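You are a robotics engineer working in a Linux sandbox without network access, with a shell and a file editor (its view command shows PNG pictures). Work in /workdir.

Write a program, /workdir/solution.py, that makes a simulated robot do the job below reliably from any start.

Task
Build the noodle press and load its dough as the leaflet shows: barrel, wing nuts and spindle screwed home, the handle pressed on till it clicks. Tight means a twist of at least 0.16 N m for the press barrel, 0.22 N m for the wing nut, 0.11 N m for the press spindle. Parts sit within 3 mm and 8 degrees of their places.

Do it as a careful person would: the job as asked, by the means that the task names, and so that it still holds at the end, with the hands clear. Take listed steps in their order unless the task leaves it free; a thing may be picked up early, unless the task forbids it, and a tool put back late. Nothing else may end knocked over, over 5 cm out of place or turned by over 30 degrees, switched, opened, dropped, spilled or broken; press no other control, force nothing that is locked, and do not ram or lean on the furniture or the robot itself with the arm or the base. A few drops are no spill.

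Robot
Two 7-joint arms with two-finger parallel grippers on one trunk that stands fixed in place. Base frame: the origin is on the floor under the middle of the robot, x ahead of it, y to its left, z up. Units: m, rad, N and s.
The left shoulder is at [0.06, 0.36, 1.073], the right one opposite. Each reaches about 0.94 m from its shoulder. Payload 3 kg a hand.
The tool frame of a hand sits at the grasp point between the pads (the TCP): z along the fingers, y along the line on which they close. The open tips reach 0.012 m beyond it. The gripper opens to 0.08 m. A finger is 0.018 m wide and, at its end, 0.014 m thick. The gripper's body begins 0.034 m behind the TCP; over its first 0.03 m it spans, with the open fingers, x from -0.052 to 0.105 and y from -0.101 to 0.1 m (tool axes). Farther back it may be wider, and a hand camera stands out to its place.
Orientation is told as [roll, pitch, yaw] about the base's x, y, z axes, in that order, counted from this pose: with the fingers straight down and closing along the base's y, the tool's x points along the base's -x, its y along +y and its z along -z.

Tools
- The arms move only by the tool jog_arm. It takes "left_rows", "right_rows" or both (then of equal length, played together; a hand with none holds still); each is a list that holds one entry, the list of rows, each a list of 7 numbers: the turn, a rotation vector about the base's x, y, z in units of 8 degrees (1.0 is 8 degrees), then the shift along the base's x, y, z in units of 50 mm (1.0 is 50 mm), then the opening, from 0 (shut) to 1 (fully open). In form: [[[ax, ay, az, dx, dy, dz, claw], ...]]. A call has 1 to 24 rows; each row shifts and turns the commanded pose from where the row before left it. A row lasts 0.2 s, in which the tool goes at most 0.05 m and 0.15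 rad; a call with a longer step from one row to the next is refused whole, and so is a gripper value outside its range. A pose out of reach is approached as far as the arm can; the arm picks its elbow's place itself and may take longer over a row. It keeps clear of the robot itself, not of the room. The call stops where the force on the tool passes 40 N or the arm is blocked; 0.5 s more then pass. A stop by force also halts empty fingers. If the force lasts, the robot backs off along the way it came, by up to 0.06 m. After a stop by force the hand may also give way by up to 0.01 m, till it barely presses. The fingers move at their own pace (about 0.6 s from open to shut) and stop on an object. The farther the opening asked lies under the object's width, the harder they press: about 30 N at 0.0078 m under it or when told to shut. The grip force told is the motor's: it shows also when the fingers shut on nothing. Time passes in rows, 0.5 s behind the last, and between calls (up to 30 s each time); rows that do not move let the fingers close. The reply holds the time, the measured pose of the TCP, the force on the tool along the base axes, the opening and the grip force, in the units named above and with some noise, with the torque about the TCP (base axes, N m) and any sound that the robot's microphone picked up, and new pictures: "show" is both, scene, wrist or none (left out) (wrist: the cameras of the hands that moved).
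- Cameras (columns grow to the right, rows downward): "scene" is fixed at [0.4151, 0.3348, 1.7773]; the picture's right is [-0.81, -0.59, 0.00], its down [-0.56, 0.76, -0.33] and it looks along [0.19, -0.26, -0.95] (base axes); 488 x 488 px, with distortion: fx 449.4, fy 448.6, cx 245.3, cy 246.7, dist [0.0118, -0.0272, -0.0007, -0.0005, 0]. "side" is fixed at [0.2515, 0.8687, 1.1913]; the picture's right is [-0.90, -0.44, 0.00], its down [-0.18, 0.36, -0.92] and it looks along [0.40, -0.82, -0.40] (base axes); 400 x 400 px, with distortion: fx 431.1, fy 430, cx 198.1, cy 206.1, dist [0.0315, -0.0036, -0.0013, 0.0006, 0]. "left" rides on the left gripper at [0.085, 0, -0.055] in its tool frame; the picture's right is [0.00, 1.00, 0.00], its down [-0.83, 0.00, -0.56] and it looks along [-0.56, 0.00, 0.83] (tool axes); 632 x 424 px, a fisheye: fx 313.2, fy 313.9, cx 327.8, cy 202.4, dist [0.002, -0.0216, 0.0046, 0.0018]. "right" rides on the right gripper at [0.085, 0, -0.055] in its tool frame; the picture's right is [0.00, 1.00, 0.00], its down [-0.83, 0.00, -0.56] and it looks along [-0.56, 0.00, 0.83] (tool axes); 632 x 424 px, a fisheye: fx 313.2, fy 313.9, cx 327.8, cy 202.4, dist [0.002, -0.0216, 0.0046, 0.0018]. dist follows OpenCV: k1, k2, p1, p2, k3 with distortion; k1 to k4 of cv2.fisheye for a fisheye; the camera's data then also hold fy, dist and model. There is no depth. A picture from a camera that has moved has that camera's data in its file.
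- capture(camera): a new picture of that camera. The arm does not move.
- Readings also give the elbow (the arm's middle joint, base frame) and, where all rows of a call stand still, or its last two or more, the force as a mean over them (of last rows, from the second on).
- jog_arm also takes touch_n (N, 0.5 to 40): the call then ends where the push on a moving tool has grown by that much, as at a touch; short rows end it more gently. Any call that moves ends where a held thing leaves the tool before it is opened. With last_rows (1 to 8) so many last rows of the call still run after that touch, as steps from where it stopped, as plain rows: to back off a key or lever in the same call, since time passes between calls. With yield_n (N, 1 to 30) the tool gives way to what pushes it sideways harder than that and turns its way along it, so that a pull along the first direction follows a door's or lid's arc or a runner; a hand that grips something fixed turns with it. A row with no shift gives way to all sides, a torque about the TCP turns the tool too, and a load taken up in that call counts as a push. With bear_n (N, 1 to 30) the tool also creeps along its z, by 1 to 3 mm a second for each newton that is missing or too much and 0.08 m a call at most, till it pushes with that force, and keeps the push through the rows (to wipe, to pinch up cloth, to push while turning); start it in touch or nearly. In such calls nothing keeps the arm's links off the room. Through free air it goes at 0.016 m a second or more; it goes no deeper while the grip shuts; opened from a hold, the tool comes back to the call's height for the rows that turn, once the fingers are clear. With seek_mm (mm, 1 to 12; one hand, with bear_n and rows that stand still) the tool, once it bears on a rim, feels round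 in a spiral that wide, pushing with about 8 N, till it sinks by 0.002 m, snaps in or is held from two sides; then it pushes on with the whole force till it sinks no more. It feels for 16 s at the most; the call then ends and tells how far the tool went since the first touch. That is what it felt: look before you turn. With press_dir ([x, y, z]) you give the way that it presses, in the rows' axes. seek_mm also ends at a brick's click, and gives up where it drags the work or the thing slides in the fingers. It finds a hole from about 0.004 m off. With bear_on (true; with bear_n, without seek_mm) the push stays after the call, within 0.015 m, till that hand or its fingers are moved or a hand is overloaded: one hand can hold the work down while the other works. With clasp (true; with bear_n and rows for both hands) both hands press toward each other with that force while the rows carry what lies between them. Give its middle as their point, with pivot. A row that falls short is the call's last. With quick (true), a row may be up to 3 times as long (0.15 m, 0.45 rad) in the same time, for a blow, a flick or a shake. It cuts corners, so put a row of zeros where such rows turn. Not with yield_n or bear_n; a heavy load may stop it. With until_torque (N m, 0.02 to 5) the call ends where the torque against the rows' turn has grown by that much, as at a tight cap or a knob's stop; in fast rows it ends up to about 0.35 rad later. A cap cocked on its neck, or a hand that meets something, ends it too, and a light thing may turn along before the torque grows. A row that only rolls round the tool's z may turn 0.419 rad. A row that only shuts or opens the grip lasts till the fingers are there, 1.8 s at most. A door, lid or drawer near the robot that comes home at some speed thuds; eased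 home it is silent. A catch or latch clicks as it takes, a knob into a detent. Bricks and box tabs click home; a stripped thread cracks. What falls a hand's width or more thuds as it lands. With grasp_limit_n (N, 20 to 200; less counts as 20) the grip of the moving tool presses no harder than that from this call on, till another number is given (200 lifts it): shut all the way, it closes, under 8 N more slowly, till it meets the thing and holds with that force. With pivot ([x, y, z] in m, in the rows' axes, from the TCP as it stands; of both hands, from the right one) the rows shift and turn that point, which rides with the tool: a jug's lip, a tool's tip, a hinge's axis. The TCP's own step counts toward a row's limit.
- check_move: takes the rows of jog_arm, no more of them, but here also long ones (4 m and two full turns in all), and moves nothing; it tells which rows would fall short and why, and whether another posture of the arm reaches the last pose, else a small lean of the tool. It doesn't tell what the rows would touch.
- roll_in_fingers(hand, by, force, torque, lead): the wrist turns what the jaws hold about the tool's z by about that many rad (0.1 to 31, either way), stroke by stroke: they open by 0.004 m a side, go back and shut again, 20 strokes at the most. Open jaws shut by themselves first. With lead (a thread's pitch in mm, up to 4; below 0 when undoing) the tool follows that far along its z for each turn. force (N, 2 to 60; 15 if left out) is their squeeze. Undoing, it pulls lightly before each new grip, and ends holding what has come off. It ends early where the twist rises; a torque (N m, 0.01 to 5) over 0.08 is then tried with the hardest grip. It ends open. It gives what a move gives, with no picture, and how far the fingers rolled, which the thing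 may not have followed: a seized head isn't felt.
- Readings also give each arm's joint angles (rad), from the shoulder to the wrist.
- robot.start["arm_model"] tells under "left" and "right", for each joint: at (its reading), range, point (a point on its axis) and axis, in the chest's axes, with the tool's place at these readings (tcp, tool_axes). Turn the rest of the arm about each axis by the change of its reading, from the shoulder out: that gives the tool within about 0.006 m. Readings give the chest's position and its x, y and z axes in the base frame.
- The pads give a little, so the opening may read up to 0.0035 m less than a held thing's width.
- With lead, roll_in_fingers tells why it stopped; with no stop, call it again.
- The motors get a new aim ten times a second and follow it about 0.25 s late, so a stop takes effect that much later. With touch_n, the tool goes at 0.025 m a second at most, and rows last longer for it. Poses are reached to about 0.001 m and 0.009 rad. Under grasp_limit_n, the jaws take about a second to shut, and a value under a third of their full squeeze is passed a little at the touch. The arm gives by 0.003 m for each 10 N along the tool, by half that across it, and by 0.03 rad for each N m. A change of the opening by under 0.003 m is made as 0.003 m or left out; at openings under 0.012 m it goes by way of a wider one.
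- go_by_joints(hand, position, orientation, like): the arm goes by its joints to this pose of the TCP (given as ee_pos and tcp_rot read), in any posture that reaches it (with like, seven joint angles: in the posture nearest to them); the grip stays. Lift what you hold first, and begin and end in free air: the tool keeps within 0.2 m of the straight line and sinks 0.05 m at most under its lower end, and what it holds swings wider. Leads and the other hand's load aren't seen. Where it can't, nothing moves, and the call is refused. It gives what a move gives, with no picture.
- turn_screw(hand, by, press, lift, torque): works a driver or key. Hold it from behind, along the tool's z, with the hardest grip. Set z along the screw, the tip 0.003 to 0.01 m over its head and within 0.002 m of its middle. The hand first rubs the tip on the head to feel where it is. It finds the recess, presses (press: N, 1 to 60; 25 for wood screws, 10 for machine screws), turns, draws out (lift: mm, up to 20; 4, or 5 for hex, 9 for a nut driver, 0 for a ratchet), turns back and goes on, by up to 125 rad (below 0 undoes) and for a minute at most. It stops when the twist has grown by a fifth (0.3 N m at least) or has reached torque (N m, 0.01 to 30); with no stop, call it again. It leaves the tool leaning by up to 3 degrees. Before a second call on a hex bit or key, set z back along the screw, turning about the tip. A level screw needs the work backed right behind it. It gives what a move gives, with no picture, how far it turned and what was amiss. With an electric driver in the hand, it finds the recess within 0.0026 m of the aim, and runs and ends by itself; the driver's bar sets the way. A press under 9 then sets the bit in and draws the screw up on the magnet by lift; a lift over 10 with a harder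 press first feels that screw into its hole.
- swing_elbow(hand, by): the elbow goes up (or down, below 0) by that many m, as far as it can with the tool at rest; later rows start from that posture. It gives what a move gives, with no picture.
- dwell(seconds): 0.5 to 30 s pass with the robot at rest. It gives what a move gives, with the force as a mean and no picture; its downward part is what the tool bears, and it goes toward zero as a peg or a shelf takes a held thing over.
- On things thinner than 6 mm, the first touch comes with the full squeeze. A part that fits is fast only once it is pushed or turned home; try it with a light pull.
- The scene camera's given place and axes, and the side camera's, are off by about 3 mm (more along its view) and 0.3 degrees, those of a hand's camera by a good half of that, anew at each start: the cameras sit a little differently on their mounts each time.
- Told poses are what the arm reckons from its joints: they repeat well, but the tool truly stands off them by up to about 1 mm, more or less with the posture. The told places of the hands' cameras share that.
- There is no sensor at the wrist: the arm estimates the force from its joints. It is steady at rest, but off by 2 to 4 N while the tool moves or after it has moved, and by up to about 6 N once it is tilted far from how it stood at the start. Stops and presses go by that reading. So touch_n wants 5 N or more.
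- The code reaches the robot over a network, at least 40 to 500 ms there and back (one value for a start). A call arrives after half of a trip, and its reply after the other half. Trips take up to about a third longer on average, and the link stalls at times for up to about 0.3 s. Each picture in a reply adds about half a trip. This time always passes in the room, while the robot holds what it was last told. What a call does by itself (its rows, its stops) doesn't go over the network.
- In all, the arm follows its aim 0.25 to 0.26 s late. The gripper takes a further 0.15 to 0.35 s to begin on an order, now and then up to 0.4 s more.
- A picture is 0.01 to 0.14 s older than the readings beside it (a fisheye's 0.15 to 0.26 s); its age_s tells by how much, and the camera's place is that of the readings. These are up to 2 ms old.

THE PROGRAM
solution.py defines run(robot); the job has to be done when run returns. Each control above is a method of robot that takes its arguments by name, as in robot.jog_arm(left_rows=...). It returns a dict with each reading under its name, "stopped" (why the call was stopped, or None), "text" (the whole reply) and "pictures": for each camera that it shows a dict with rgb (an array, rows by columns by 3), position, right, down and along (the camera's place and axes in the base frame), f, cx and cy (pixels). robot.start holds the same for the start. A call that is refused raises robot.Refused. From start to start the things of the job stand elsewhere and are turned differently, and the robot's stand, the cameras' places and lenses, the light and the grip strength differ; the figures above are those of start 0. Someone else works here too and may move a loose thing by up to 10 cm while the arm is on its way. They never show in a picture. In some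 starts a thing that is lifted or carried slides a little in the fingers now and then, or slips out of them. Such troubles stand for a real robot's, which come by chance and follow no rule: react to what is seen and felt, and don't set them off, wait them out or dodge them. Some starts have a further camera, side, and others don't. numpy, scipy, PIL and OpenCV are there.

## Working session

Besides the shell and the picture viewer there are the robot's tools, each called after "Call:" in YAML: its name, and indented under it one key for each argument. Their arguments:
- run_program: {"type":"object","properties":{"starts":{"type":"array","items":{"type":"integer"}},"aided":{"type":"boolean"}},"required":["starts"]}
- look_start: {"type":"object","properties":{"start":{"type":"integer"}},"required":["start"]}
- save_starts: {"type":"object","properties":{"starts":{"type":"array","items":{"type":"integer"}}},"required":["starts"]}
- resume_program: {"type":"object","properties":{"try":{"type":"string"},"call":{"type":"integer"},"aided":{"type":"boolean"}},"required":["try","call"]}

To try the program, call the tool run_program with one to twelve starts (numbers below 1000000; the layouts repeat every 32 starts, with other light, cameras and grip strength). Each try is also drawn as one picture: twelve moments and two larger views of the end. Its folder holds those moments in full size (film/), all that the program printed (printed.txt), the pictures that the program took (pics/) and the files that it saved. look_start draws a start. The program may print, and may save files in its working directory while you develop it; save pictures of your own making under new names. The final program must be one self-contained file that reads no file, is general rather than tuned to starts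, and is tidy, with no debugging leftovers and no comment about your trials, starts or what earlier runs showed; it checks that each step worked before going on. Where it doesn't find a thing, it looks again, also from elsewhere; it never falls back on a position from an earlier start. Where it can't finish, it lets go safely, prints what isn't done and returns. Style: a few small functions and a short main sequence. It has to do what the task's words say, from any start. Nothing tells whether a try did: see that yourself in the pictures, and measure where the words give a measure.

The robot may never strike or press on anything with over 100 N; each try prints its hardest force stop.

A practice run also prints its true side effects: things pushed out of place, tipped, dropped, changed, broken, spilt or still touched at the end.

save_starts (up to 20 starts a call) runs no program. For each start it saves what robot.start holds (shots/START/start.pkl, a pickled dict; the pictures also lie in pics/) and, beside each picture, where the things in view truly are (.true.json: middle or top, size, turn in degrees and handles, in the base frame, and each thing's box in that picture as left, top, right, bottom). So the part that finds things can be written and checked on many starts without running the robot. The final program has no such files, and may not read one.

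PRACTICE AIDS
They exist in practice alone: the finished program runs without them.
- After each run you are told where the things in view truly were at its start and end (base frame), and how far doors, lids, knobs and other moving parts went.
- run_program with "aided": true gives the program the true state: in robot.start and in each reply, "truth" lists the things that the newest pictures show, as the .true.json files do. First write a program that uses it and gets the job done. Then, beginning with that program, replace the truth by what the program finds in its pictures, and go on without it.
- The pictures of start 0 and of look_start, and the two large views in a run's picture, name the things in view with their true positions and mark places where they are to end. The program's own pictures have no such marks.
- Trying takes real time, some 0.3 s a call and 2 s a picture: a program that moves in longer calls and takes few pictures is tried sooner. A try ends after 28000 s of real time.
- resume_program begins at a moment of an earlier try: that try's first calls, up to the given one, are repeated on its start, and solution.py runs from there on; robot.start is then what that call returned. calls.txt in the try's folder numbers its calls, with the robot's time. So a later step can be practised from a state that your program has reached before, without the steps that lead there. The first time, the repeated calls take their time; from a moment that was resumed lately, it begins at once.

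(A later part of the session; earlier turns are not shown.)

Call:
run_program:
  starts: [5]

```text
start 5: the program ran to its end; ended at 163 s after 105 calls; force stops 0; side effects: press barrel is still touched; picture: runs/007_start5/film.png
truly, at the start (base frame, m): press stand middle [0.526, 0.063, 0.832], turned -95.0 degrees; noodle bowl middle [0.505, 0.41, 0.762], turned -90.0 degrees; barrel cradle middle [0.402, 0.374, 0.762], turned -90.0 degrees; noodle disc middle [0.403, 0.246, 0.755], turned -90.0 degrees; press piston middle [0.4, -0.285, 0.758], turned -90.0 degrees; press bridge middle [0.488, 0.496, 0.749], turned -176.0 degrees; dough lump middle [0.4, -0.117, 0.756], turned -90.0 degrees; spacer tube middle [0.595, -0.11, 0.789], turned -90.0 degrees; dough lump middle [0.4, -0.192, 0.756], turned -90.0 degrees; spacer tube middle [0.595, -0.165, 0.789], turned -90.0 degrees; press barrel middle [0.5, 0.275, 0.774], turned -90.0 degrees; wing nut middle [0.49, -0.115, 0.754], turned -90.0 degrees; wing nut middle [0.49, -0.28, 0.754], turned -90.0 degrees; press spindle middle [0.515, -0.205, 0.782], turned -90.0 degrees; press handle middle [0.595, -0.255, 0.753], turned -90.0 degrees; red tray middle [0.495, -0.2, 0.755], turned -90.0 degrees
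truly, at the end (base frame, m): press stand middle [0.526, 0.063, 0.832], turned -95.0 degrees; noodle bowl middle [0.505, 0.41, 0.762], turned -90.0 degrees; barrel cradle middle [0.625, 0.296, 0.762], turned -121.0 degrees; noodle disc middle [0.403, 0.246, 0.755], turned -90.0 degrees; press piston middle [0.4, -0.285, 0.758], turned -90.0 degrees; press bridge middle [0.488, 0.496, 0.749], turned -176.0 degrees; dough lump middle [0.4, -0.117, 0.756], turned -90.0 degrees; spacer tube middle [0.595, -0.11, 0.789], turned -90.0 degrees; dough lump middle [0.4, -0.192, 0.756], turned -90.0 degrees; spacer tube middle [0.595, -0.165, 0.789], turned -90.0 degrees; press barrel middle [0.526, 0.063, 0.838], turned -96.0 degrees; wing nut middle [0.49, -0.115, 0.754], turned -90.0 degrees; wing nut middle [0.49, -0.28, 0.754], turned -90.0 degrees; press spindle middle [0.515, -0.205, 0.782], turned -90.0 degrees; press handle middle [0.595, -0.255, 0.753], turned -90.0 degrees; red tray middle [0.495, -0.2, 0.755], turned -90.0 degrees
 F=[-0.4, 0.6, 1.6] Tz=0.10 w=0.0000 g=23 
#25 lifted p=[461.7, 354.1, 989.8] r=[0.002, 0.002, -1.571] F=[-0.2, -1.0, 1.7] Tz=0.03 w=0.0000 g=23 
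  in hand bowl [-0.5, 44.0, 30.07] [0.06, -0.36, -89.78] was [-0.03, 44.24, 29.39] [0.11, 0.11, -90.01] 0.19
  stand [525.78, 63.71, 740.0] [0.0, 0.0, -95.21] 0.66
#34 bowl down p=[482.6, 68.5, 777.0] r=[-0.002, 0.004, -1.667] F=[-0.6, -0.8, 1.2] Tz=-0.01 w=0.0000 g=24 
[-0.24, 0.49, 6.84] [0.17, -0.24, 89.48]
cradle at [402.36, 374.34, 753.0] [0.0, 0.0, -89.92] 0.49
#47 gripped p=[402.5, 374.3, 774.0] r=[0.002, -0.009, -0.908] F=[-0.2, -0.5, 2.4] Tz=-0.01 w=0.0653 g=30 
#48 lifted p=[402.0, 374.1, 989.2] r=[0.002, -0.007, -0.908] F=[-1.2, -1.1, 0.2] Tz=-0.04 w=0.0653 g=30 
  in hand cradle [0.94, 0.15, 19.69] [0.88, 0.38, 37.74] was [0.3, -0.13, 21.0] [0.41, 0.34, 37.9] 0.57
  stand [525.68, 63.38, 740.0] [0.0, 0.0, -95.46] 0.73
#55 settled p=[525.7, 62.6, 948.0] r=[0.007, -0.019, -1.011] F=[-0.7, 2.1, -0.8] Tz=-0.03 w=0.0653 g=30 
[0.15, -0.03, 188.3] [0.1, -0.24, -0.2]
#56 thread p=[525.8, 62.5, 935.9] r=[0.007, -0.018, -1.01] F=[-0.6, 2.4, 0.1] Tz=0.04 w=0.0653 g=30 
[0.23, 0.07, 176.2] [0.07, -0.19, -0.14]
#57 down p=[526.6, 62.4, 820.6] r=[0.007, -0.019, -1.011] F=[0.1, 0.6, -0.5] Tz=0.01 w=0.0653 g=30 stopped in row 21 (left hand): TOUCH
[0.27, 0.89, 60.9] [0.1, -0.24, -0.2]
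disc at [402.76, 246.81, 753.0] [0.0, 0.0, 0.02] 0.58
#70 gripped p=[402.6, 247.6, 769.9] r=[-0.002, -0.005, -0.915] F=[-0.6, 0.2, 2.3] Tz=0.03 w=0.0000 g=24 
#71 lifted p=[402.3, 247.6, 988.9] r=[-0.002, -0.005, -0.915] F=[-0.2, 0.8, 1.1] Tz=-0.06 w=0.0000 g=24 
  in hand disc [-0.7, 0.07, 17.13] [-1.09, 0.3, -52.46] was [-0.64, -0.32, 16.9] [-0.3, 0.08, -52.44] 0.12
  stand [525.48, 63.23, 740.0] [0.0, 0.0, -95.37] 0.78
#80 disc down p=[525.1, 63.9, 828.1] r=[-0.005, -0.017, -1.0] F=[-1.5, 0.1, 2.1] Tz=0.16 w=0.0000 g=23 
[0.16, 0.15, 70.99] [0.14, -0.07, 90.52]
barrel at [500.12, 274.9, 744.0] [0.0, 0.0, 0.02] 0.53
#95 gripped p=[498.8, 277.5, 801.0] r=[0.003, -0.003, -0.906] F=[-0.1, 0.3, 4.2] Tz=0.08 w=0.0563 g=30 
#96 lifted p=[498.7, 277.8, 1029.9] r=[0.002, 0.006, -0.908] F=[-2.3, 2.3, -2.8] Tz=-0.06 w=0.0563 g=30 
  in hand barrel [-3.05, 0.5, 56.87] [0.18, 0.03, -52.41] was [-2.69, -0.74, 57.01] [-0.03, 0.24, -51.93] 0.49
  stand [525.49, 63.52, 740.0] [0.0, 0.0, -95.39] 0.79
#105 barrel down p=[523.8, 65.6, 865.0] r=[0.005, 0.005, -1.005] F=[-0.4, -0.5, -1.5] Tz=-0.12 w=0.0563 g=30 
[-0.21, 0.44, 68.12] [0.22, -0.02, 90.21]
```

```bash
cd /workdir; ls; ls dev runs view
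```

```text
dev
pics
runs
shots
solution.py
start0
view
dev:
__pycache__
closeups.py
core.py
exp.py
geo.py
lab.py
m1.py
m2.py
m3.py
measure.py
parts.py
state.pkl
summ.py
truth.py
vis.py

runs:
003_start5
004_start5
005_start5
006_start4
006_start5
007_start5

view:
c1.png
c2.png
c3.png
leaf_a.png
leaf_b.png
leaf_c.png
s0_left.png
s0_right.png
s0_scene.png
s0_side.png
scenes0.png
scenes1.png
t.png
```

```bash
cd /workdir; cat dev/core.py
```

```text
import numpy as np, cv2
from collections import namedtuple
from scipy.spatial.transform import Rotation

inv=np.linalg.inv
norm=np.linalg.norm
deg=np.pi/180
TABLE=0.74
DOWN=np.diag([-1.,1,-1])

def turn(w): return Rotation.from_rotvec(w).as_matrix()
def pose(p=(0,0,0),R=np.eye(3)):
    T=np.eye(4); T[:3,:3],T[:3,3]=R,p
    return T
def nudge(v): return pose(v[:3],turn(v[3:]))
def upright(x,y,z,yaw=0): return nudge([x,y,z,0,0,yaw])
def apply(T,P): return np.asarray(P)@T[:3,:3].T+T[:3,3]
def unit(v): return v/np.maximum(norm(v,axis=-1,keepdims=True),1e-12)
def heading(T): return np.arctan2(T[1,0],T[0,0])
def wrap(a): return (a+np.pi)%(2*np.pi)-np.pi
def tool(p,yaw=0,pitch=0,roll=0): return pose(p,Rotation.from_euler('xyz',[roll,pitch,yaw]).as_matrix()@DOWN)
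def angles(T): return Rotation.from_matrix(T[:3,:3]@DOWN).as_euler('xyz')
def raised(T,dz): return pose((0,0,dz))@T

def line(a,b,step):
    a,b=np.array(a,float),np.array(b,float); n=max(1,int(norm(b-a)/step))
    return np.c_[a+(b-a)*((np.arange(n)+.5)/n)[:,None],np.tile(unit(b-a),(n,1))]
def slab(p,d,lo,hi):
    d=np.where(abs(d)<1e-9,1e-9,d); a,b=(lo-p)/d,(hi-p)/d
    return np.minimum(a,b),np.maximum(a,b)
def chord(p,d,r):
    a=np.maximum((d*d).sum(1),1e-12); mid=-(p*d).sum(1)/a
    half=mid*mid-((p*p).sum(1)-r*r)/a
    half=np.sign(half)*np.sqrt(abs(half))
    return mid-half,mid+half
class Round(namedtuple('Round','r z0 z1 bore x edges',defaults=(0,0,'tisb'))):
    def blocks(s,P,D,m):
        q=P[:,:2]-[s.x,0]
        (a,b),(c,d)=chord(q,D[:,:2],s.r+m),slab(P[:,2],D[:,2],s.z0-m,s.z1+m)
        t0,t1=np.maximum(np.maximum(a,c),0),np.minimum(np.minimum(b,d),1)
        hit=(t0<t1)&(s.z1>s.z0)
        if s.bore:
            a,b=chord(q,D[:,:2],s.bore-m); hit&=(t0<a)|(t1>b)
        return hit
    def distance(s,P):
        return np.hypot(np.maximum(np.hypot(P[:,0]-s.x,P[:,1])-s.r,0),P[:,2]-np.clip(P[:,2],s.z0,s.z1))
    def outline(s,eye,step):
        out=[]
        for key,r,z in (('t',s.r,s.z1),('i',s.bore,s.z1),('b',s.r,s.z0)):
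            if key in s.edges and r:
                a=np.linspace(0,2*np.pi,max(24,int(2*np.pi*r/step)),endpoint=False); c,n=np.cos(a),np.sin(a)
                out.append(np.c_[s.x+r*c,r*n,z+0*a,-n,c,0*a])
        d=np.hypot(eye[0]-s.x,eye[1])
        if 's' in s.edges and d>s.r*1.2:
            for sg in (-1,1):
                a=np.arctan2(eye[1],eye[0]-s.x)+sg*np.arccos(s.r/d); xy=[s.x+s.r*np.cos(a),s.r*np.sin(a)]
                out.append(line([*xy,s.z0],[*xy,s.z1],step))
        return out
class Block(namedtuple('Block','hx hy z0 z1 x y edges',defaults=(0,0,'tsb'))):
    def corners(s): return np.array([[s.x-s.hx,s.y-s.hy,s.z0],[s.x+s.hx,s.y+s.hy,s.z1]])
    def blocks(s,P,D,m):
        lo,hi=s.corners(); a,b=slab(P,D,lo-m,hi+m)
        return (np.maximum(a.max(1),0)<np.minimum(b.min(1),1))&(s.z1>s.z0)
    def distance(s,P): return norm(P-np.clip(P,*s.corners()),axis=1)
    def outline(s,eye,step):
        c=[(s.x+a*s.hx,s.y+b*s.hy) for a,b in ((1,1),(-1,1),(-1,-1),(1,-1))]; out=[]
        for a,b in zip(c,c[1:]+c[:1]):
            for key,p,q in (('t',(*a,s.z1),(*b,s.z1)),('b',(*a,s.z0),(*b,s.z0)),('s',(*a,s.z0),(*a,s.z1))):
                if key in s.edges: out.append(line(p,q,step))
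        return out
class Rod(namedtuple('Rod','r x0 x1 z')):
    SWAP=np.array([[0,0,-1.],[0,1,0],[1,0,0]])
    def stood(s): return Round(s.r,s.x0,s.x1,0,-s.z,'s')
    def blocks(s,P,D,m): return s.stood().blocks(P@s.SWAP.T,D@s.SWAP.T,m)
    def distance(s,P): return s.stood().distance(P@s.SWAP.T)
    def outline(s,eye,step): return [np.c_[e[:,:3]@s.SWAP,e[:,3:]@s.SWAP] for e in s.stood().outline(s.SWAP@eye,step)]

def pair(make,x=.06): return [make(-x),make(x)]
SHAPES={
 'stand':[Block(.0845,.0545,0,.0098,edges='tb'),Round(.0393,.0108,.0108,edges='t'),*pair(lambda x:Round(.0079,.01,.0586,0,x)),*pair(lambda x:Round(.0038,.0586,.1837,0,x,'ts'))],
 'bowl':[Round(.0446,.004,.036,.0435,edges='tsb')],
 'cradle':[Block(.075,.034,0,.007),Round(.0329,.007,.0186,.0295),*pair(lambda x:Round(.0046,.007,.007,0,x,'t')),Round(.019,.007,.007,edges='t')],
 'disc':[Round(.0261,.001,.003,edges='t')],
 'barrel':[Round(.0272,0,.043,.0245,edges='sb'),Round(.028,.043,.057,.0245,edges='s'),Round(.027,.057,.0595,.0248,edges='ti')],
 'dough':[Round(.021,.0044,.0197)],
 'piston':[Round(.0229,0,.0106),Round(.008,.0106,.029)],
 'spacer':[Round(.0089,0,.09,.006)],
 'bridge':[Block(.075,.015,0,.0096),Round(.0127,.0096,.0177,.0078),*pair(lambda x:Round(.0046,.0096,.0096,0,x,'t'))],
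 'nut':[Round(.0081,0,.0108,.0041),*pair(lambda x:Block(.0032,.0016,.008,.0196,x,edges='t'),.0142)],
 'spindle':[Round(.0054,0,.048,edges='sb'),Round(.0136,.048,.0613),Round(.0038,.0613,.0758,edges='ts')],
 'handle':[Round(.0118,0,.0177,.0055),Rod(.0078,.0245,.056,.009),Rod(.0078,-.056,-.0245,.009)],
}
def hand_shape(width):
    pads=pair(lambda y:Block(.0095,.0075,-.012,.012,0,y),width/2+.007)
    links=pair(lambda y:Block(.0105,.013,-.034,-.008,0,y),width/2+.013)
    return [*pads,*links,Block(.022,.102,-.105,-.034)]

class View:
    def __init__(s,pic,mount=np.zeros(6),hand=()):
        s.pic,s.hand=pic,list(hand)
        u,_,vt=np.linalg.svd(np.array([pic['right'],pic['down'],pic['along']]).T)
        s.told=pose(pic['position'],u@vt)
        s.image=cv2.GaussianBlur(pic['rgb'].astype(np.float32),(0,0),0.6)
        s.mount(mount)
    def mount(s,m):
        s.T=s.told@nudge(m); s.eye=s.T[:3,3]
    def project(s,P):
        c=s.pic; q=(P-s.eye)@s.T[:3,:3]; k=c['dist']
        r=np.maximum(np.hypot(q[...,0],q[...,1]),1e-12); th=np.arctan2(r,q[...,2])
        if c['model']=='fisheye':
            d=th*np.polyval([*k[::-1],1],th*th)
        else:
            t=np.tan(np.minimum(th,0.8)); d=t*np.polyval([k[1],k[0],1],t*t)
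        return q[...,:2]*(d/r)[...,None]*[c['f'],c['fy']]+[c['cx'],c['cy']]
    def sample(s,uv):
        uv=uv.astype(np.float32)
        return cv2.remap(s.image,uv[...,0],uv[...,1],cv2.INTER_CUBIC,borderMode=cv2.BORDER_REPLICATE)
    def sees(s,P,things=()):
        uv=s.project(P); h,w=s.image.shape[:2]
        ok=(uv>5).all(1)&(uv<[w-6,h-6]).all(1)&(norm(uv-[s.pic['cx'],s.pic['cy']],axis=1)<315)
        for (shape,T),m in [(t,-.0002) for t in things]+[(t,.001) for t in s.hand]:
            Q=apply(inv(T),P); D=apply(inv(T),s.eye)-Q
            for solid in shape: ok&=~solid.blocks(Q,D,m)
        return ok
    def outline(s,shape,T,others=()):
        step=max(.0012,norm(T[:3,3]-s.eye)/110)
        E=np.vstack([e for solid in shape for e in solid.outline(apply(inv(T),s.eye),step)])
        return E[s.sees(apply(T,E[:,:3]),[(shape,T),*others])]
    def edges(s,E,T,sigma):
        P=apply(T,E[:,:3]); uv=s.project(P)
        t=unit(s.project(P+E[:,3:]@T[:3,:3].T*1e-4)-uv); n=t[:,::-1]*[1,-1]
        d=np.arange(-np.ceil(2.5*sigma+1),np.ceil(2.5*sigma+1)+.01,.5)
        across=sum(s.sample(uv[:,None]+n[:,None]*d[:,None]+t[:,None]*k) for k in (-1,0,1))/3
        g=norm(across[:,2:]-across[:,:-2],axis=2); a,b,c,d=g[:,:-2],g[:,1:-1],g[:,2:],d[2:-2]
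        b=np.where((b>=c)&(b>a),b,0)
        k=np.arange(len(E)),(b/(b+10)*np.exp(-.5*(d/sigma)**2)).argmax(1)
        off=d[k[1]]+.25*(a-c)[k]/np.minimum((a-2*b+c)[k],-1e-6)*(b[k]>0)
        return uv+n*off[:,None],n,np.clip((b[k]-2.5)/12,0,1),off

def adjust(shape,views,place,slack,others=(),sigmas=(3,2,1.5,1,1,1)):
    slack=np.asarray(slack,float); x=np.zeros(len(slack)); free=np.flatnonzero(slack)
    for sigma in sigmas:
        T=place(x); seen=[(v,v.outline(shape,T,others)) for v in views]
        seen=[(v,E,*v.edges(E,T,sigma)) for v,E in seen if len(E)]
        if not seen: return x,0.
        def misses(x):
            T=place(x)
            return np.concatenate([((v.project(apply(T,E[:,:3]))-q)*n).sum(1) for v,E,q,n,_,_ in seen])
        weight,r=np.concatenate([o[4] for o in seen]),misses(x)
        J=np.array([(misses(x+1e-6*np.eye(len(x))[i])-r)/1e-6 for i in free]).T
        dx=np.zeros(len(free)); prior=1/slack[free]**2
        for _ in range(5):
            w=weight/(1+((r+J@dx)/(.5*sigma))**2)
            dx=-np.linalg.solve(J.T@(J*w[:,None])+np.diag(prior),J.T@(w*r)+prior*x[free])
        x[free]+=dx
    place(x)
    return x,float(np.mean(np.minimum(1,2*weight)*np.exp(-.5*((r+J@dx)/.6)**2)))
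def fit(shape,T,views,slack,others=(),about=None,**k):
    F=T if about is None else about
    place=lambda x:F@nudge(x)@inv(F)@T
    x,score=adjust(shape,views,place,slack,others,**k)
    return place(x),score

class Arm:
    def __init__(s,robot,name):
        s.robot,s.name=robot,name
        s.shoulder=np.array([.06,.36 if name=='left' else -.36,1.073])
        s.reply=robot.start; s.aim=s.now; s.opening=.08 if s.width>.078 else s.width; s.mount=np.zeros(6)
    def read(s,key): return np.array(s.reply[f'{s.name}_{key}'])
    @property
    def now(s): return tool(s.read('ee_pos'),*s.read('tcp_rot')[::-1])
    @property
    def width(s): return float(s.read('gripper_width'))
    def rows(s,goal,n,rest=0):
        a,b=np.r_[s.aim[:3,3],angles(s.aim)[::-1]],np.r_[goal[:3,3],angles(goal)[::-1]]
        path=[tool(v[:3],*v[3:]) for v in np.linspace(a,b,n+1)]+[goal]*rest
        return [[*map(float,Rotation.from_matrix(q[:3,:3]@p[:3,:3].T).as_rotvec()/(8*deg)),*map(float,(q-p)[:3,3]/.05),s.opening/.08] for p,q in zip(path,path[1:])]
    def jog(s,rows,**options):
        s.reply=s.robot.jog_arm(**{s.name+'_rows':[rows]},**options)
        if s.reply['stopped']: s.aim=s.now
        return not s.reply['stopped']
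    def move(s,goal,step=.04,spin=.12,rest=1,**options):
        n=int(max(1,np.ceil(norm((goal-s.aim)[:3,3])/step),np.ceil(norm(angles(goal)-angles(s.aim))/spin)))
        rows=s.rows(goal,n,rest); s.aim=goal
        return all(s.jog(rows[i:i+24],**options) for i in range(0,len(rows),24))
    def grip(s,opening,**options):
        s.opening=min(opening,.08); s.jog(s.rows(s.aim,1),**options)
    def look(s):
        pic=s.robot.capture(camera=s.name)['pictures'][s.name]
        return View(pic,s.mount,[(hand_shape(s.width),s.now)])
    def settle(s,goal,point=np.zeros(3),within=.0002):
        s.move(goal,step=.02,rest=2)
        for _ in range(4):
            miss=apply(goal,point)-apply(s.now,point); twist=Rotation.from_matrix(goal[:3,:3]@s.now[:3,:3].T).as_rotvec()
            if norm(miss[:2])<within and norm(twist)<.004: break
            R=turn(.7*twist)@s.aim[:3,:3]
            s.move(pose(apply(s.aim,point)+.8*miss-R@point,R),rest=1)
```

```bash
cd /workdir; cat dev/exp.py; cat solution.py; cat dev/geo.py; cat dev/truth.py; cat runs/007_start5/printed.txt
```

```text
from core import *
import pickle,measure,geo
KNOWN=('time','left_','right_','chest','left joints','right joints')
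class Spy:
    def __init__(s,robot): s.r=robot; s.start=robot.start; s.Refused=robot.Refused; s.n=0; s.log=[]
    def __getattr__(s,f):
        def call(**k):
            r=getattr(s.r,f)(**k); s.n+=1; s.log.append((f,k,{a:b for a,b in r.items() if a!='pictures'})); pickle.dump(s.log,open('log.pkl','wb')); return r
        return call
def say(A,tag=''):
    r=A.reply; ex=' | '.join(l for l in r['text'].split('\n') if not l.startswith(KNOWN)).replace('the force on the tool changed by as much as was asked','TOUCH').replace("; the commanded pose now lies on the row's line, as far along as the tool got",'')
    print('#%d %s p=%s r=%s F=%s Tz=%.2f w=%.4f g=%.0f %s'%(A.robot.n,tag,np.round(A.read('ee_pos')*1000,1).tolist(),A.read('tcp_rot').tolist(),A.read('force').tolist(),A.read('wrist_torque')[2],A.width,A.read('grip_force'),ex))
def fmt(T): return '%s %s'%(np.round(T[:3,3]*1000,2).tolist(),np.round(Rotation.from_matrix(T[:3,:3]).as_euler('xyz',degrees=True),2).tolist())
def draw(v,things,target,half,n=400,others=()):
    c=dict(v.pic); c['position']=v.eye; c['right'],c['down'],c['along']=v.T[:3,:3].T
    im=geo.virt(c,target,c['down'],half,n).copy()
    a=unit(np.array(target)-v.eye); r=unit(np.cross(a,c['down'])); d=np.cross(a,r); D=norm(np.array(target)-v.eye)
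    for sh,T in things:
        P=apply(T,v.outline(sh,T,[t for t in things if t[1] is not T]+list(others))[:,:3])-v.eye
        uv=np.c_[P@r,P@d]/(P@a)[:,None]*D/(2*half/n)+n/2
        for p in uv:
            if abs(p).max()<5000: cv2.circle(im,(int(round(p[0]*4)),int(round(p[1]*4))),3,(0,255,255),-1,cv2.LINE_AA,2)
    return im
def calibrate(A,S,yaws):
    views=[]
    for yaw,back,z in yaws:
        T=tool(S[:3,3]*[1,1,0]+[0,0,z],yaw*deg)@pose((back,0,0)); A.move(T,rest=2); views.append(A.look())
    def place(x):
        for v in views: v.mount(x[6:])
        return S@nudge(x[:6])
    x,sc=adjust(SHAPES['stand'],views,place,[.01,.01,.0003,.002,.002,.05]+[.002]*3+[.003]*3,sigmas=(6,4,3,2,1.5,1,1,1))
    A.mount=x[6:]; S=place(x); print('calib',np.round(x*1000,2).tolist(),round(sc,2),fmt(S))
    return S
def grasp(A,kind,P,yaw,height,opening,off=(0,0),close=0,flat=True,slack=(.01,.01,0,0,0,.1)):
    sh=SHAPES[kind]
    G=lambda:tool(P[:3,3]+[0,0,height],yaw)@pose((*off,0))
    A.opening=opening; A.move(pose((*A.aim[:2,3],max(A.aim[2,3],.99)),A.aim[:3,:3])); A.move(raised(G(),.99-G()[2,3])); A.move(raised(G(),.04),rest=2)
    v=A.look(); P,sc=fit(sh,P,[v],slack,sigmas=(6,4,3,2,1.5,1,1)); print(kind,'at',fmt(P),round(sc,2))
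    A.settle(raised(G(),.015)); A.move(raised(A.aim,-.015),step=.005,touch_n=6); A.grip(close); say(A,'gripped')
    H=inv(A.now)@P
    A.move(raised(A.aim,.99-A.aim[2,3]+(.04 if height>.05 else 0)),rest=2); say(A,'lifted')
    return H
def inhand(A,kind,H,v):
    P,sc=fit(SHAPES[kind],A.now@H,[v],(.003,.001,.002,.02,.1,.05),about=A.now)
    H2=inv(A.now)@P; print('  in hand',kind,fmt(H2@pose(R=DOWN)),'was',fmt(H@pose(R=DOWN)),round(sc,2)); return H2
def carry_pose(H,G,yaw=None):
    if yaw is None: return G@inv(H)
    R=tool((0,0,0),yaw)[:3,:3]; R=turn(np.cross(R@H[:3,2],[0,0,1]))@R
    return pose(G[:3,3]-R@H[:3,3],R)
import sys; sys.path.insert(0,'/workdir/dev')
from exp import *
def run(robot):
    robot=Spy(robot); L=Arm(robot,'left'); R=Arm(robot,'right'); ims=[]
    S=upright(.526,.063,.74,-95*deg)
    R.move(tool((.42,-.33,1.03)))
    S=calibrate(L,S,[(60,.06,1.02),(0,.07,.99),(-60,.06,1.02),(-130,.06,.99)])
    S=upright(*S[:2,3],.74,heading(S)); sy=heading(S); built=[]
    def look_both(A,kind,H,S):
        v=A.look(); H=inhand(A,kind,H,v)
        S2,sc=fit(SHAPES['stand'],S,[v],(.003,.003,0,0,0,.02),[(SHAPES[kind],A.now@H)]+built); print('  stand',fmt(S2),round(sc,2))
        ims.append(draw(v,[(SHAPES[kind],A.now@H),(SHAPES['stand'],S2)],A.now[:3,3]-[0,0,.04],.09,others=built))
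        return H,S2
    L.move(tool((.5,.41,1.0),-90*deg)); L.move(tool((.46,.41,.85),-90*deg)); L.move(tool((.46,.41,.80),-90*deg)); L.move(tool((.46,.41,.9),-90*deg))
    H=grasp(L,'bowl',upright(.507,.355,.744),-90*deg,.028,.024,off=(0,-.044))
    G=S@pose((0,0,.0125))
    L.move(carry_pose(H,raised(G,.19),sy),rest=2); H,S=look_both(L,'bowl',H,S); G=S@pose((0,0,.0125))
    L.move(carry_pose(H,raised(G,.02),sy),step=.02); L.settle(carry_pose(H,raised(G,.006),sy),H[:3,3]); L.move(raised(L.aim,-.012),step=.002,touch_n=6); say(L,'bowl down'); print(fmt(inv(S)@L.now@H))
    L.grip(.016); L.move(raised(L.aim,.2),step=.03); built.append((SHAPES['bowl'],G))
    H=grasp(L,'cradle',upright(.402,.374,.753,-90*deg),-52*deg,.0205,.08,slack=(.01,.01,0,0,0,.1))
    L.move(carry_pose(H,S@pose((0,.055,.2))),rest=2); H,S=look_both(L,'cradle',H,S)
    L.settle(carry_pose(H,S@pose((0,0,.188))),H[:3,3]); say(L,'settled'); print(fmt(inv(S)@L.now@H))
    L.move(raised(L.aim,-.012),step=.002,touch_n=6); say(L,'thread'); print(fmt(inv(S)@L.now@H))
    if L.reply['stopped']:
        L.move(L.aim,rest=3,bear_n=8,seek_mm=3); say(L,'seek'); L.aim=L.now;  print(fmt(inv(S)@L.now@H))
    L.move(raised(L.aim,-.125),step=.006,touch_n=8); say(L,'down'); print(fmt(inv(S)@L.now@H))
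    L.grip(.08); L.move(raised(L.aim,.17),step=.03); built.append((SHAPES['cradle'],S@pose((0,0,.059))))
    H=grasp(L,'disc',upright(.403,.246,.753),-52*deg,.012,.066)
    y=sy+38*deg
    L.move(carry_pose(H,S@pose((0,0,.2)),y)); L.move(carry_pose(H,S@pose((0,0,.11)),y),rest=2); H,S=look_both(L,'disc',H,S)
    L.settle(carry_pose(H,S@pose((0,0,.083)),y),H[:3,3]); L.move(raised(L.aim,-.012),step=.002,touch_n=6); say(L,'disc down'); print(fmt(inv(S)@L.now@H))
    L.grip(.062); L.move(raised(L.aim,.03),rest=2); ims.append(draw(L.look(),[],apply(S,[0,0,.07]),.05)); L.move(raised(L.aim,.14))
    H=grasp(L,'barrel',upright(.5,.275,.744),-52*deg,.057,.072,off=(.003,0))
    L.move(carry_pose(H,S@pose((0,0,.2)),y)); L.move(carry_pose(H,S@pose((0,0,.10)),y),rest=2); H,S=look_both(L,'barrel',H,S)
    L.settle(carry_pose(H,S@pose((0,0,.083)),y),H[:3,3]); L.move(raised(L.aim,-.015),step=.002,touch_n=6); say(L,'barrel down'); print(fmt(inv(S)@L.now@H))
    pickle.dump((S,H,L.mount),open('/workdir/dev/state.pkl','wb'))
    measure.sheet(ims,'t.png',3)
import numpy as np, cv2, json, pickle
from scipy.spatial.transform import Rotation as Rot
def load_pic(path):
    c=json.load(open(path.replace('.png','.json')))
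    c={k:(np.array(v) if isinstance(v,list) else v) for k,v in c.items()}
    c['rgb']=cv2.imread(path)[:,:,::-1].copy()
    return c
def axes(c):
    M=np.array([c['right'],c['down'],c['along']],float)
    u,_,vt=np.linalg.svd(M); return u@vt
def project(c,P):
    P=np.asarray(P,float); q=(P-c['position'])@axes(c).T
    k=c['dist']
    if c['model']=='fisheye':
        r=np.hypot(q[...,0],q[...,1]); th=np.arctan2(r,q[...,2]); t2=th*th
        d=th*(1+t2*(k[0]+t2*(k[1]+t2*(k[2]+t2*k[3]))))/np.maximum(r,1e-12)
        x,y=q[...,0]*d,q[...,1]*d
    else:
        a,b=q[...,0]/q[...,2],q[...,1]/q[...,2]; r2=a*a+b*b; g=1+r2*(k[0]+r2*(k[1]+r2*k[4]))
        x=a*g+2*k[2]*a*b+k[3]*(r2+2*a*a); y=b*g+k[2]*(r2+2*b*b)+2*k[3]*a*b
    return np.stack([c['f']*x+c['cx'],c['fy']*y+c['cy']],-1)
def ray(c,uv):
    uv=np.asarray(uv,float); K=np.array([[c['f'],0,c['cx']],[0,c['fy'],c['cy']],[0,0,1]])
    k=np.array(c['dist'],float)
    if c['model']=='fisheye':
        x=(uv[...,0]-c['cx'])/c['f']; y=(uv[...,1]-c['cy'])/c['fy']; d=np.hypot(x,y); th=d.copy()
        for _ in range(8):
            t2=th*th; th=d/(1+t2*(k[0]+t2*(k[1]+t2*(k[2]+t2*k[3]))))
        s=np.sin(th)/np.maximum(d,1e-12); q=np.stack([x*s,y*s,np.cos(th)],-1)
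    else:
        p=cv2.undistortPoints(uv.reshape(-1,1,2),K,k).reshape(uv.shape); q=np.concatenate([p,np.ones(p.shape[:-1]+(1,))],-1); q/=np.linalg.norm(q,axis=-1,keepdims=True)
    return q@axes(c)
def on_z(c,uv,z):
    d=ray(c,uv); return c['position']+d*((z-c['position'][2])/d[...,2:3])
def tri(obs):
    A=np.zeros((3,3));b=np.zeros(3)
    for c,uv in obs:
        d=ray(c,uv);M=np.eye(3)-np.outer(d,d);A+=M;b+=M@c['position']
    return np.linalg.solve(A,b)
def ortho(c,origin,ex,ey,w,h,res,interp=cv2.INTER_CUBIC):
    u,v=np.meshgrid((np.arange(w)-w/2)*res,(np.arange(h)-h/2)*res)
    P=np.asarray(origin)+u[...,None]*np.asarray(ex)+v[...,None]*np.asarray(ey)
    m=project(c,P).astype(np.float32)
    return cv2.remap(c['rgb'],m[...,0],m[...,1],interp)
def virt(c,target,up,half,n=600):
    "pinhole view aimed at target; half = half width in metres at target"
    target=np.asarray(target,float); a=target-c['position']; a/=np.linalg.norm(a)
    r=np.cross(a,up); r/=np.linalg.norm(r); d=np.cross(a,r)
    return ortho(c,target,r,d,n,n,2*half/n)
def save(name,rgb): cv2.imwrite('/workdir/view/'+name,np.ascontiguousarray(rgb[:,:,::-1]))
import json,glob,sys
def truth(s):
    th={}
    best=None
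    for c in ['scene','left','right','side']:
        try: d=json.load(open(f'/workdir/shots/{s}/pics/000_{c}.true.json'))
        except: continue
        for t in d['things']:
            th[(t['name'],tuple(t['centre']))]=t
    return sorted(th.values(),key=lambda t:t['name'])
if __name__=='__main__':
    import pickle
    for s in range(32):
        d=pickle.load(open(f'/workdir/shots/{s}/start.pkl','rb'))
        print('==',s,d['left_ee_pos'],d['right_ee_pos'],d['chest position'],list(d['pictures']))
        for t in truth(s):
            print('   %-14s'%t['name'],t['centre'],t['size'],t['yaw'],t['tilt'],t['foot_top_z'],{k:v for k,v in t.items() if k not in('name','centre','size','yaw','tilt','foot_top_z','box')} or '')
calib [-0.22, -0.35, -0.07, -0.39, 0.13, -10.03, 0.26, 0.89, -3.37, -1.92, 1.77, 2.32] 0.61 [525.67, 63.25, 739.93] [-0.02, 0.01, -95.57]
bowl at [506.2, 354.12, 744.0] [0.0, 0.0, 0.0] 0.05
#24 gripped p=[461.9, 354.1, 773.3] r=[0.002, 0.002, -1.571] F=[-0.4, 0.6, 1.6] Tz=0.10 w=0.0000 g=23 
#25 lifted p=[461.7, 354.1, 989.8] r=[0.002, 0.002, -1.571] F=[-0.2, -1.0, 1.7] Tz=0.03 w=0.0000 g=23 
  in hand bowl [-0.5, 44.0, 30.07] [0.06, -0.36, -89.78] was [-0.03, 44.24, 29.39] [0.11, 0.11, -90.01] 0.19
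  stand [525.78, 63.71, 740.0] [0.0, 0.0, -95.21] 0.66
#34 bowl down p=[482.6, 68.5, 777.0] r=[-0.002, 0.004, -1.667] F=[-0.6, -0.8, 1.2] Tz=-0.01 w=0.0000 g=24 
[-0.24, 0.49, 6.84] [0.17, -0.24, 89.48]
cradle at [402.36, 374.34, 753.0] [0.0, 0.0, -89.92] 0.49
#47 gripped p=[402.5, 374.3, 774.0] r=[0.002, -0.009, -0.908] F=[-0.2, -0.5, 2.4] Tz=-0.01 w=0.0653 g=30 
#48 lifted p=[402.0, 374.1, 989.2] r=[0.002, -0.007, -0.908] F=[-1.2, -1.1, 0.2] Tz=-0.04 w=0.0653 g=30 
  in hand cradle [0.94, 0.15, 19.69] [0.88, 0.38, 37.74] was [0.3, -0.13, 21.0] [0.41, 0.34, 37.9] 0.57
  stand [525.68, 63.38, 740.0] [0.0, 0.0, -95.46] 0.73
#55 settled p=[525.7, 62.6, 948.0] r=[0.007, -0.019, -1.011] F=[-0.7, 2.1, -0.8] Tz=-0.03 w=0.0653 g=30 
[0.15, -0.03, 188.3] [0.1, -0.24, -0.2]
#56 thread p=[525.8, 62.5, 935.9] r=[0.007, -0.018, -1.01] F=[-0.6, 2.4, 0.1] Tz=0.04 w=0.0653 g=30 
[0.23, 0.07, 176.2] [0.07, -0.19, -0.14]
#57 down p=[526.6, 62.4, 820.6] r=[0.007, -0.019, -1.011] F=[0.1, 0.6, -0.5] Tz=0.01 w=0.0653 g=30 stopped in row 21 (left hand): TOUCH
[0.27, 0.89, 60.9] [0.1, -0.24, -0.2]
disc at [402.76, 246.81, 753.0] [0.0, 0.0, 0.02] 0.58
#70 gripped p=[402.6, 247.6, 769.9] r=[-0.002, -0.005, -0.915] F=[-0.6, 0.2, 2.3] Tz=0.03 w=0.0000 g=24 
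#71 lifted p=[402.3, 247.6, 988.9] r=[-0.002, -0.005, -0.915] F=[-0.2, 0.8, 1.1] Tz=-0.06 w=0.0000 g=24 
  in hand disc [-0.7, 0.07, 17.13] [-1.09, 0.3, -52.46] was [-0.64, -0.32, 16.9] [-0.3, 0.08, -52.44] 0.12
  stand [525.48, 63.23, 740.0] [0.0, 0.0, -95.37] 0.78
#80 disc down p=[525.1, 63.9, 828.1] r=[-0.005, -0.017, -1.0] F=[-1.5, 0.1, 2.1] Tz=0.16 w=0.0000 g=23 
[0.16, 0.15, 70.99] [0.14, -0.07, 90.52]
barrel at [500.12, 274.9, 744.0] [0.0, 0.0, 0.02] 0.53
#95 gripped p=[498.8, 277.5, 801.0] r=[0.003, -0.003, -0.906] F=[-0.1, 0.3, 4.2] Tz=0.08 w=0.0563 g=30 
#96 lifted p=[498.7, 277.8, 1029.9] r=[0.002, 0.006, -0.908] F=[-2.3, 2.3, -2.8] Tz=-0.06 w=0.0563 g=30 
  in hand barrel [-3.05, 0.5, 56.87] [0.18, 0.03, -52.41] was [-2.69, -0.74, 57.01] [-0.03, 0.24, -51.93] 0.49
  stand [525.49, 63.52, 740.0] [0.0, 0.0, -95.39] 0.79
#105 barrel down p=[523.8, 65.6, 865.0] r=[0.005, 0.005, -1.005] F=[-0.4, -0.5, -1.5] Tz=-0.12 w=0.0563 g=30 
[-0.21, 0.44, 68.12] [0.22, -0.02, 90.21]
```

```bash
cd /workdir; ls runs/007_start5 runs/007_start5/film runs/007_start5/pics; cat runs/007_start5/calls.txt | cut -c1-200 | sed -n 50,110p
```

```text
runs/007_start5:
calls.txt
film
film.png
log.pkl
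pics
printed.txt
solution.py

runs/007_start5/film:
00_0s.png
01_14s.png
02_32s.png
03_43s.png
04_54s.png
05_66s.png
06_83s.png
07_96s.png
08_109s.png
09_127s.png
10_151s.png
11_163s.png

runs/007_start5/pics:
000_left.json
000_left.png
000_right.json
000_right.png
000_scene.json
000_scene.png
000_side.json
000_side.png
003_left.json
003_left.png
006_left.json
006_left.png
008_left.json
008_left.png
011_left.json
011_left.png
021_left.json
021_left.png
033_left.json
033_left.png
050_left.json
050_left.png
062_left.json
062_left.png
079_left.json
079_left.png
092_left.json
092_left.png
103_left.json
103_left.png
109_left.json
109_left.png
122_left.json
122_left.png
50 74.8 s capture
51 76.7 s jog_arm
52 77.7 s jog_arm
53 78.8 s jog_arm
54 79.8 s jog_arm
55 80.9 s jog_arm
56 83.1 s jog_arm
57 88.7 s jog_arm
58 90.0 s jog_arm
59 92.0 s jog_arm
60 93.5 s jog_arm
61 95.6 s jog_arm
62 97.7 s jog_arm
63 97.8 s capture
64 99.4 s jog_arm
65 100.4 s jog_arm
66 101.5 s jog_arm
67 102.5 s jog_arm
68 103.5 s jog_arm
69 105.1 s jog_arm
70 106.8 s jog_arm
71 109.0 s jog_arm
72 111.1 s jog_arm
73 112.7 s jog_arm
74 112.9 s capture
75 114.5 s jog_arm
76 115.5 s jog_arm
77 116.6 s jog_arm
78 117.7 s jog_arm
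79 118.7 s jog_arm
80 120.9 s jog_arm
81 126.6 s jog_arm
82 127.8 s jog_arm
83 128.0 s capture
84 129.7 s jog_arm
85 135.5 s jog_arm
86 137.6 s jog_arm
87 139.4 s jog_arm
88 139.6 s capture
89 141.1 s jog_arm
90 142.2 s jog_arm
91 143.2 s jog_arm
92 144.2 s jog_arm
93 145.3 s jog_arm
94 146.9 s jog_arm
95 148.7 s jog_arm
96 150.9 s jog_arm
97 153.2 s jog_arm
98 154.8 s jog_arm
99 154.9 s capture
100 156.3 s jog_arm
101 157.4 s jog_arm
102 158.4 s jog_arm
103 159.5 s jog_arm
104 160.5 s jog_arm
105 162.9 s jog_arm
```

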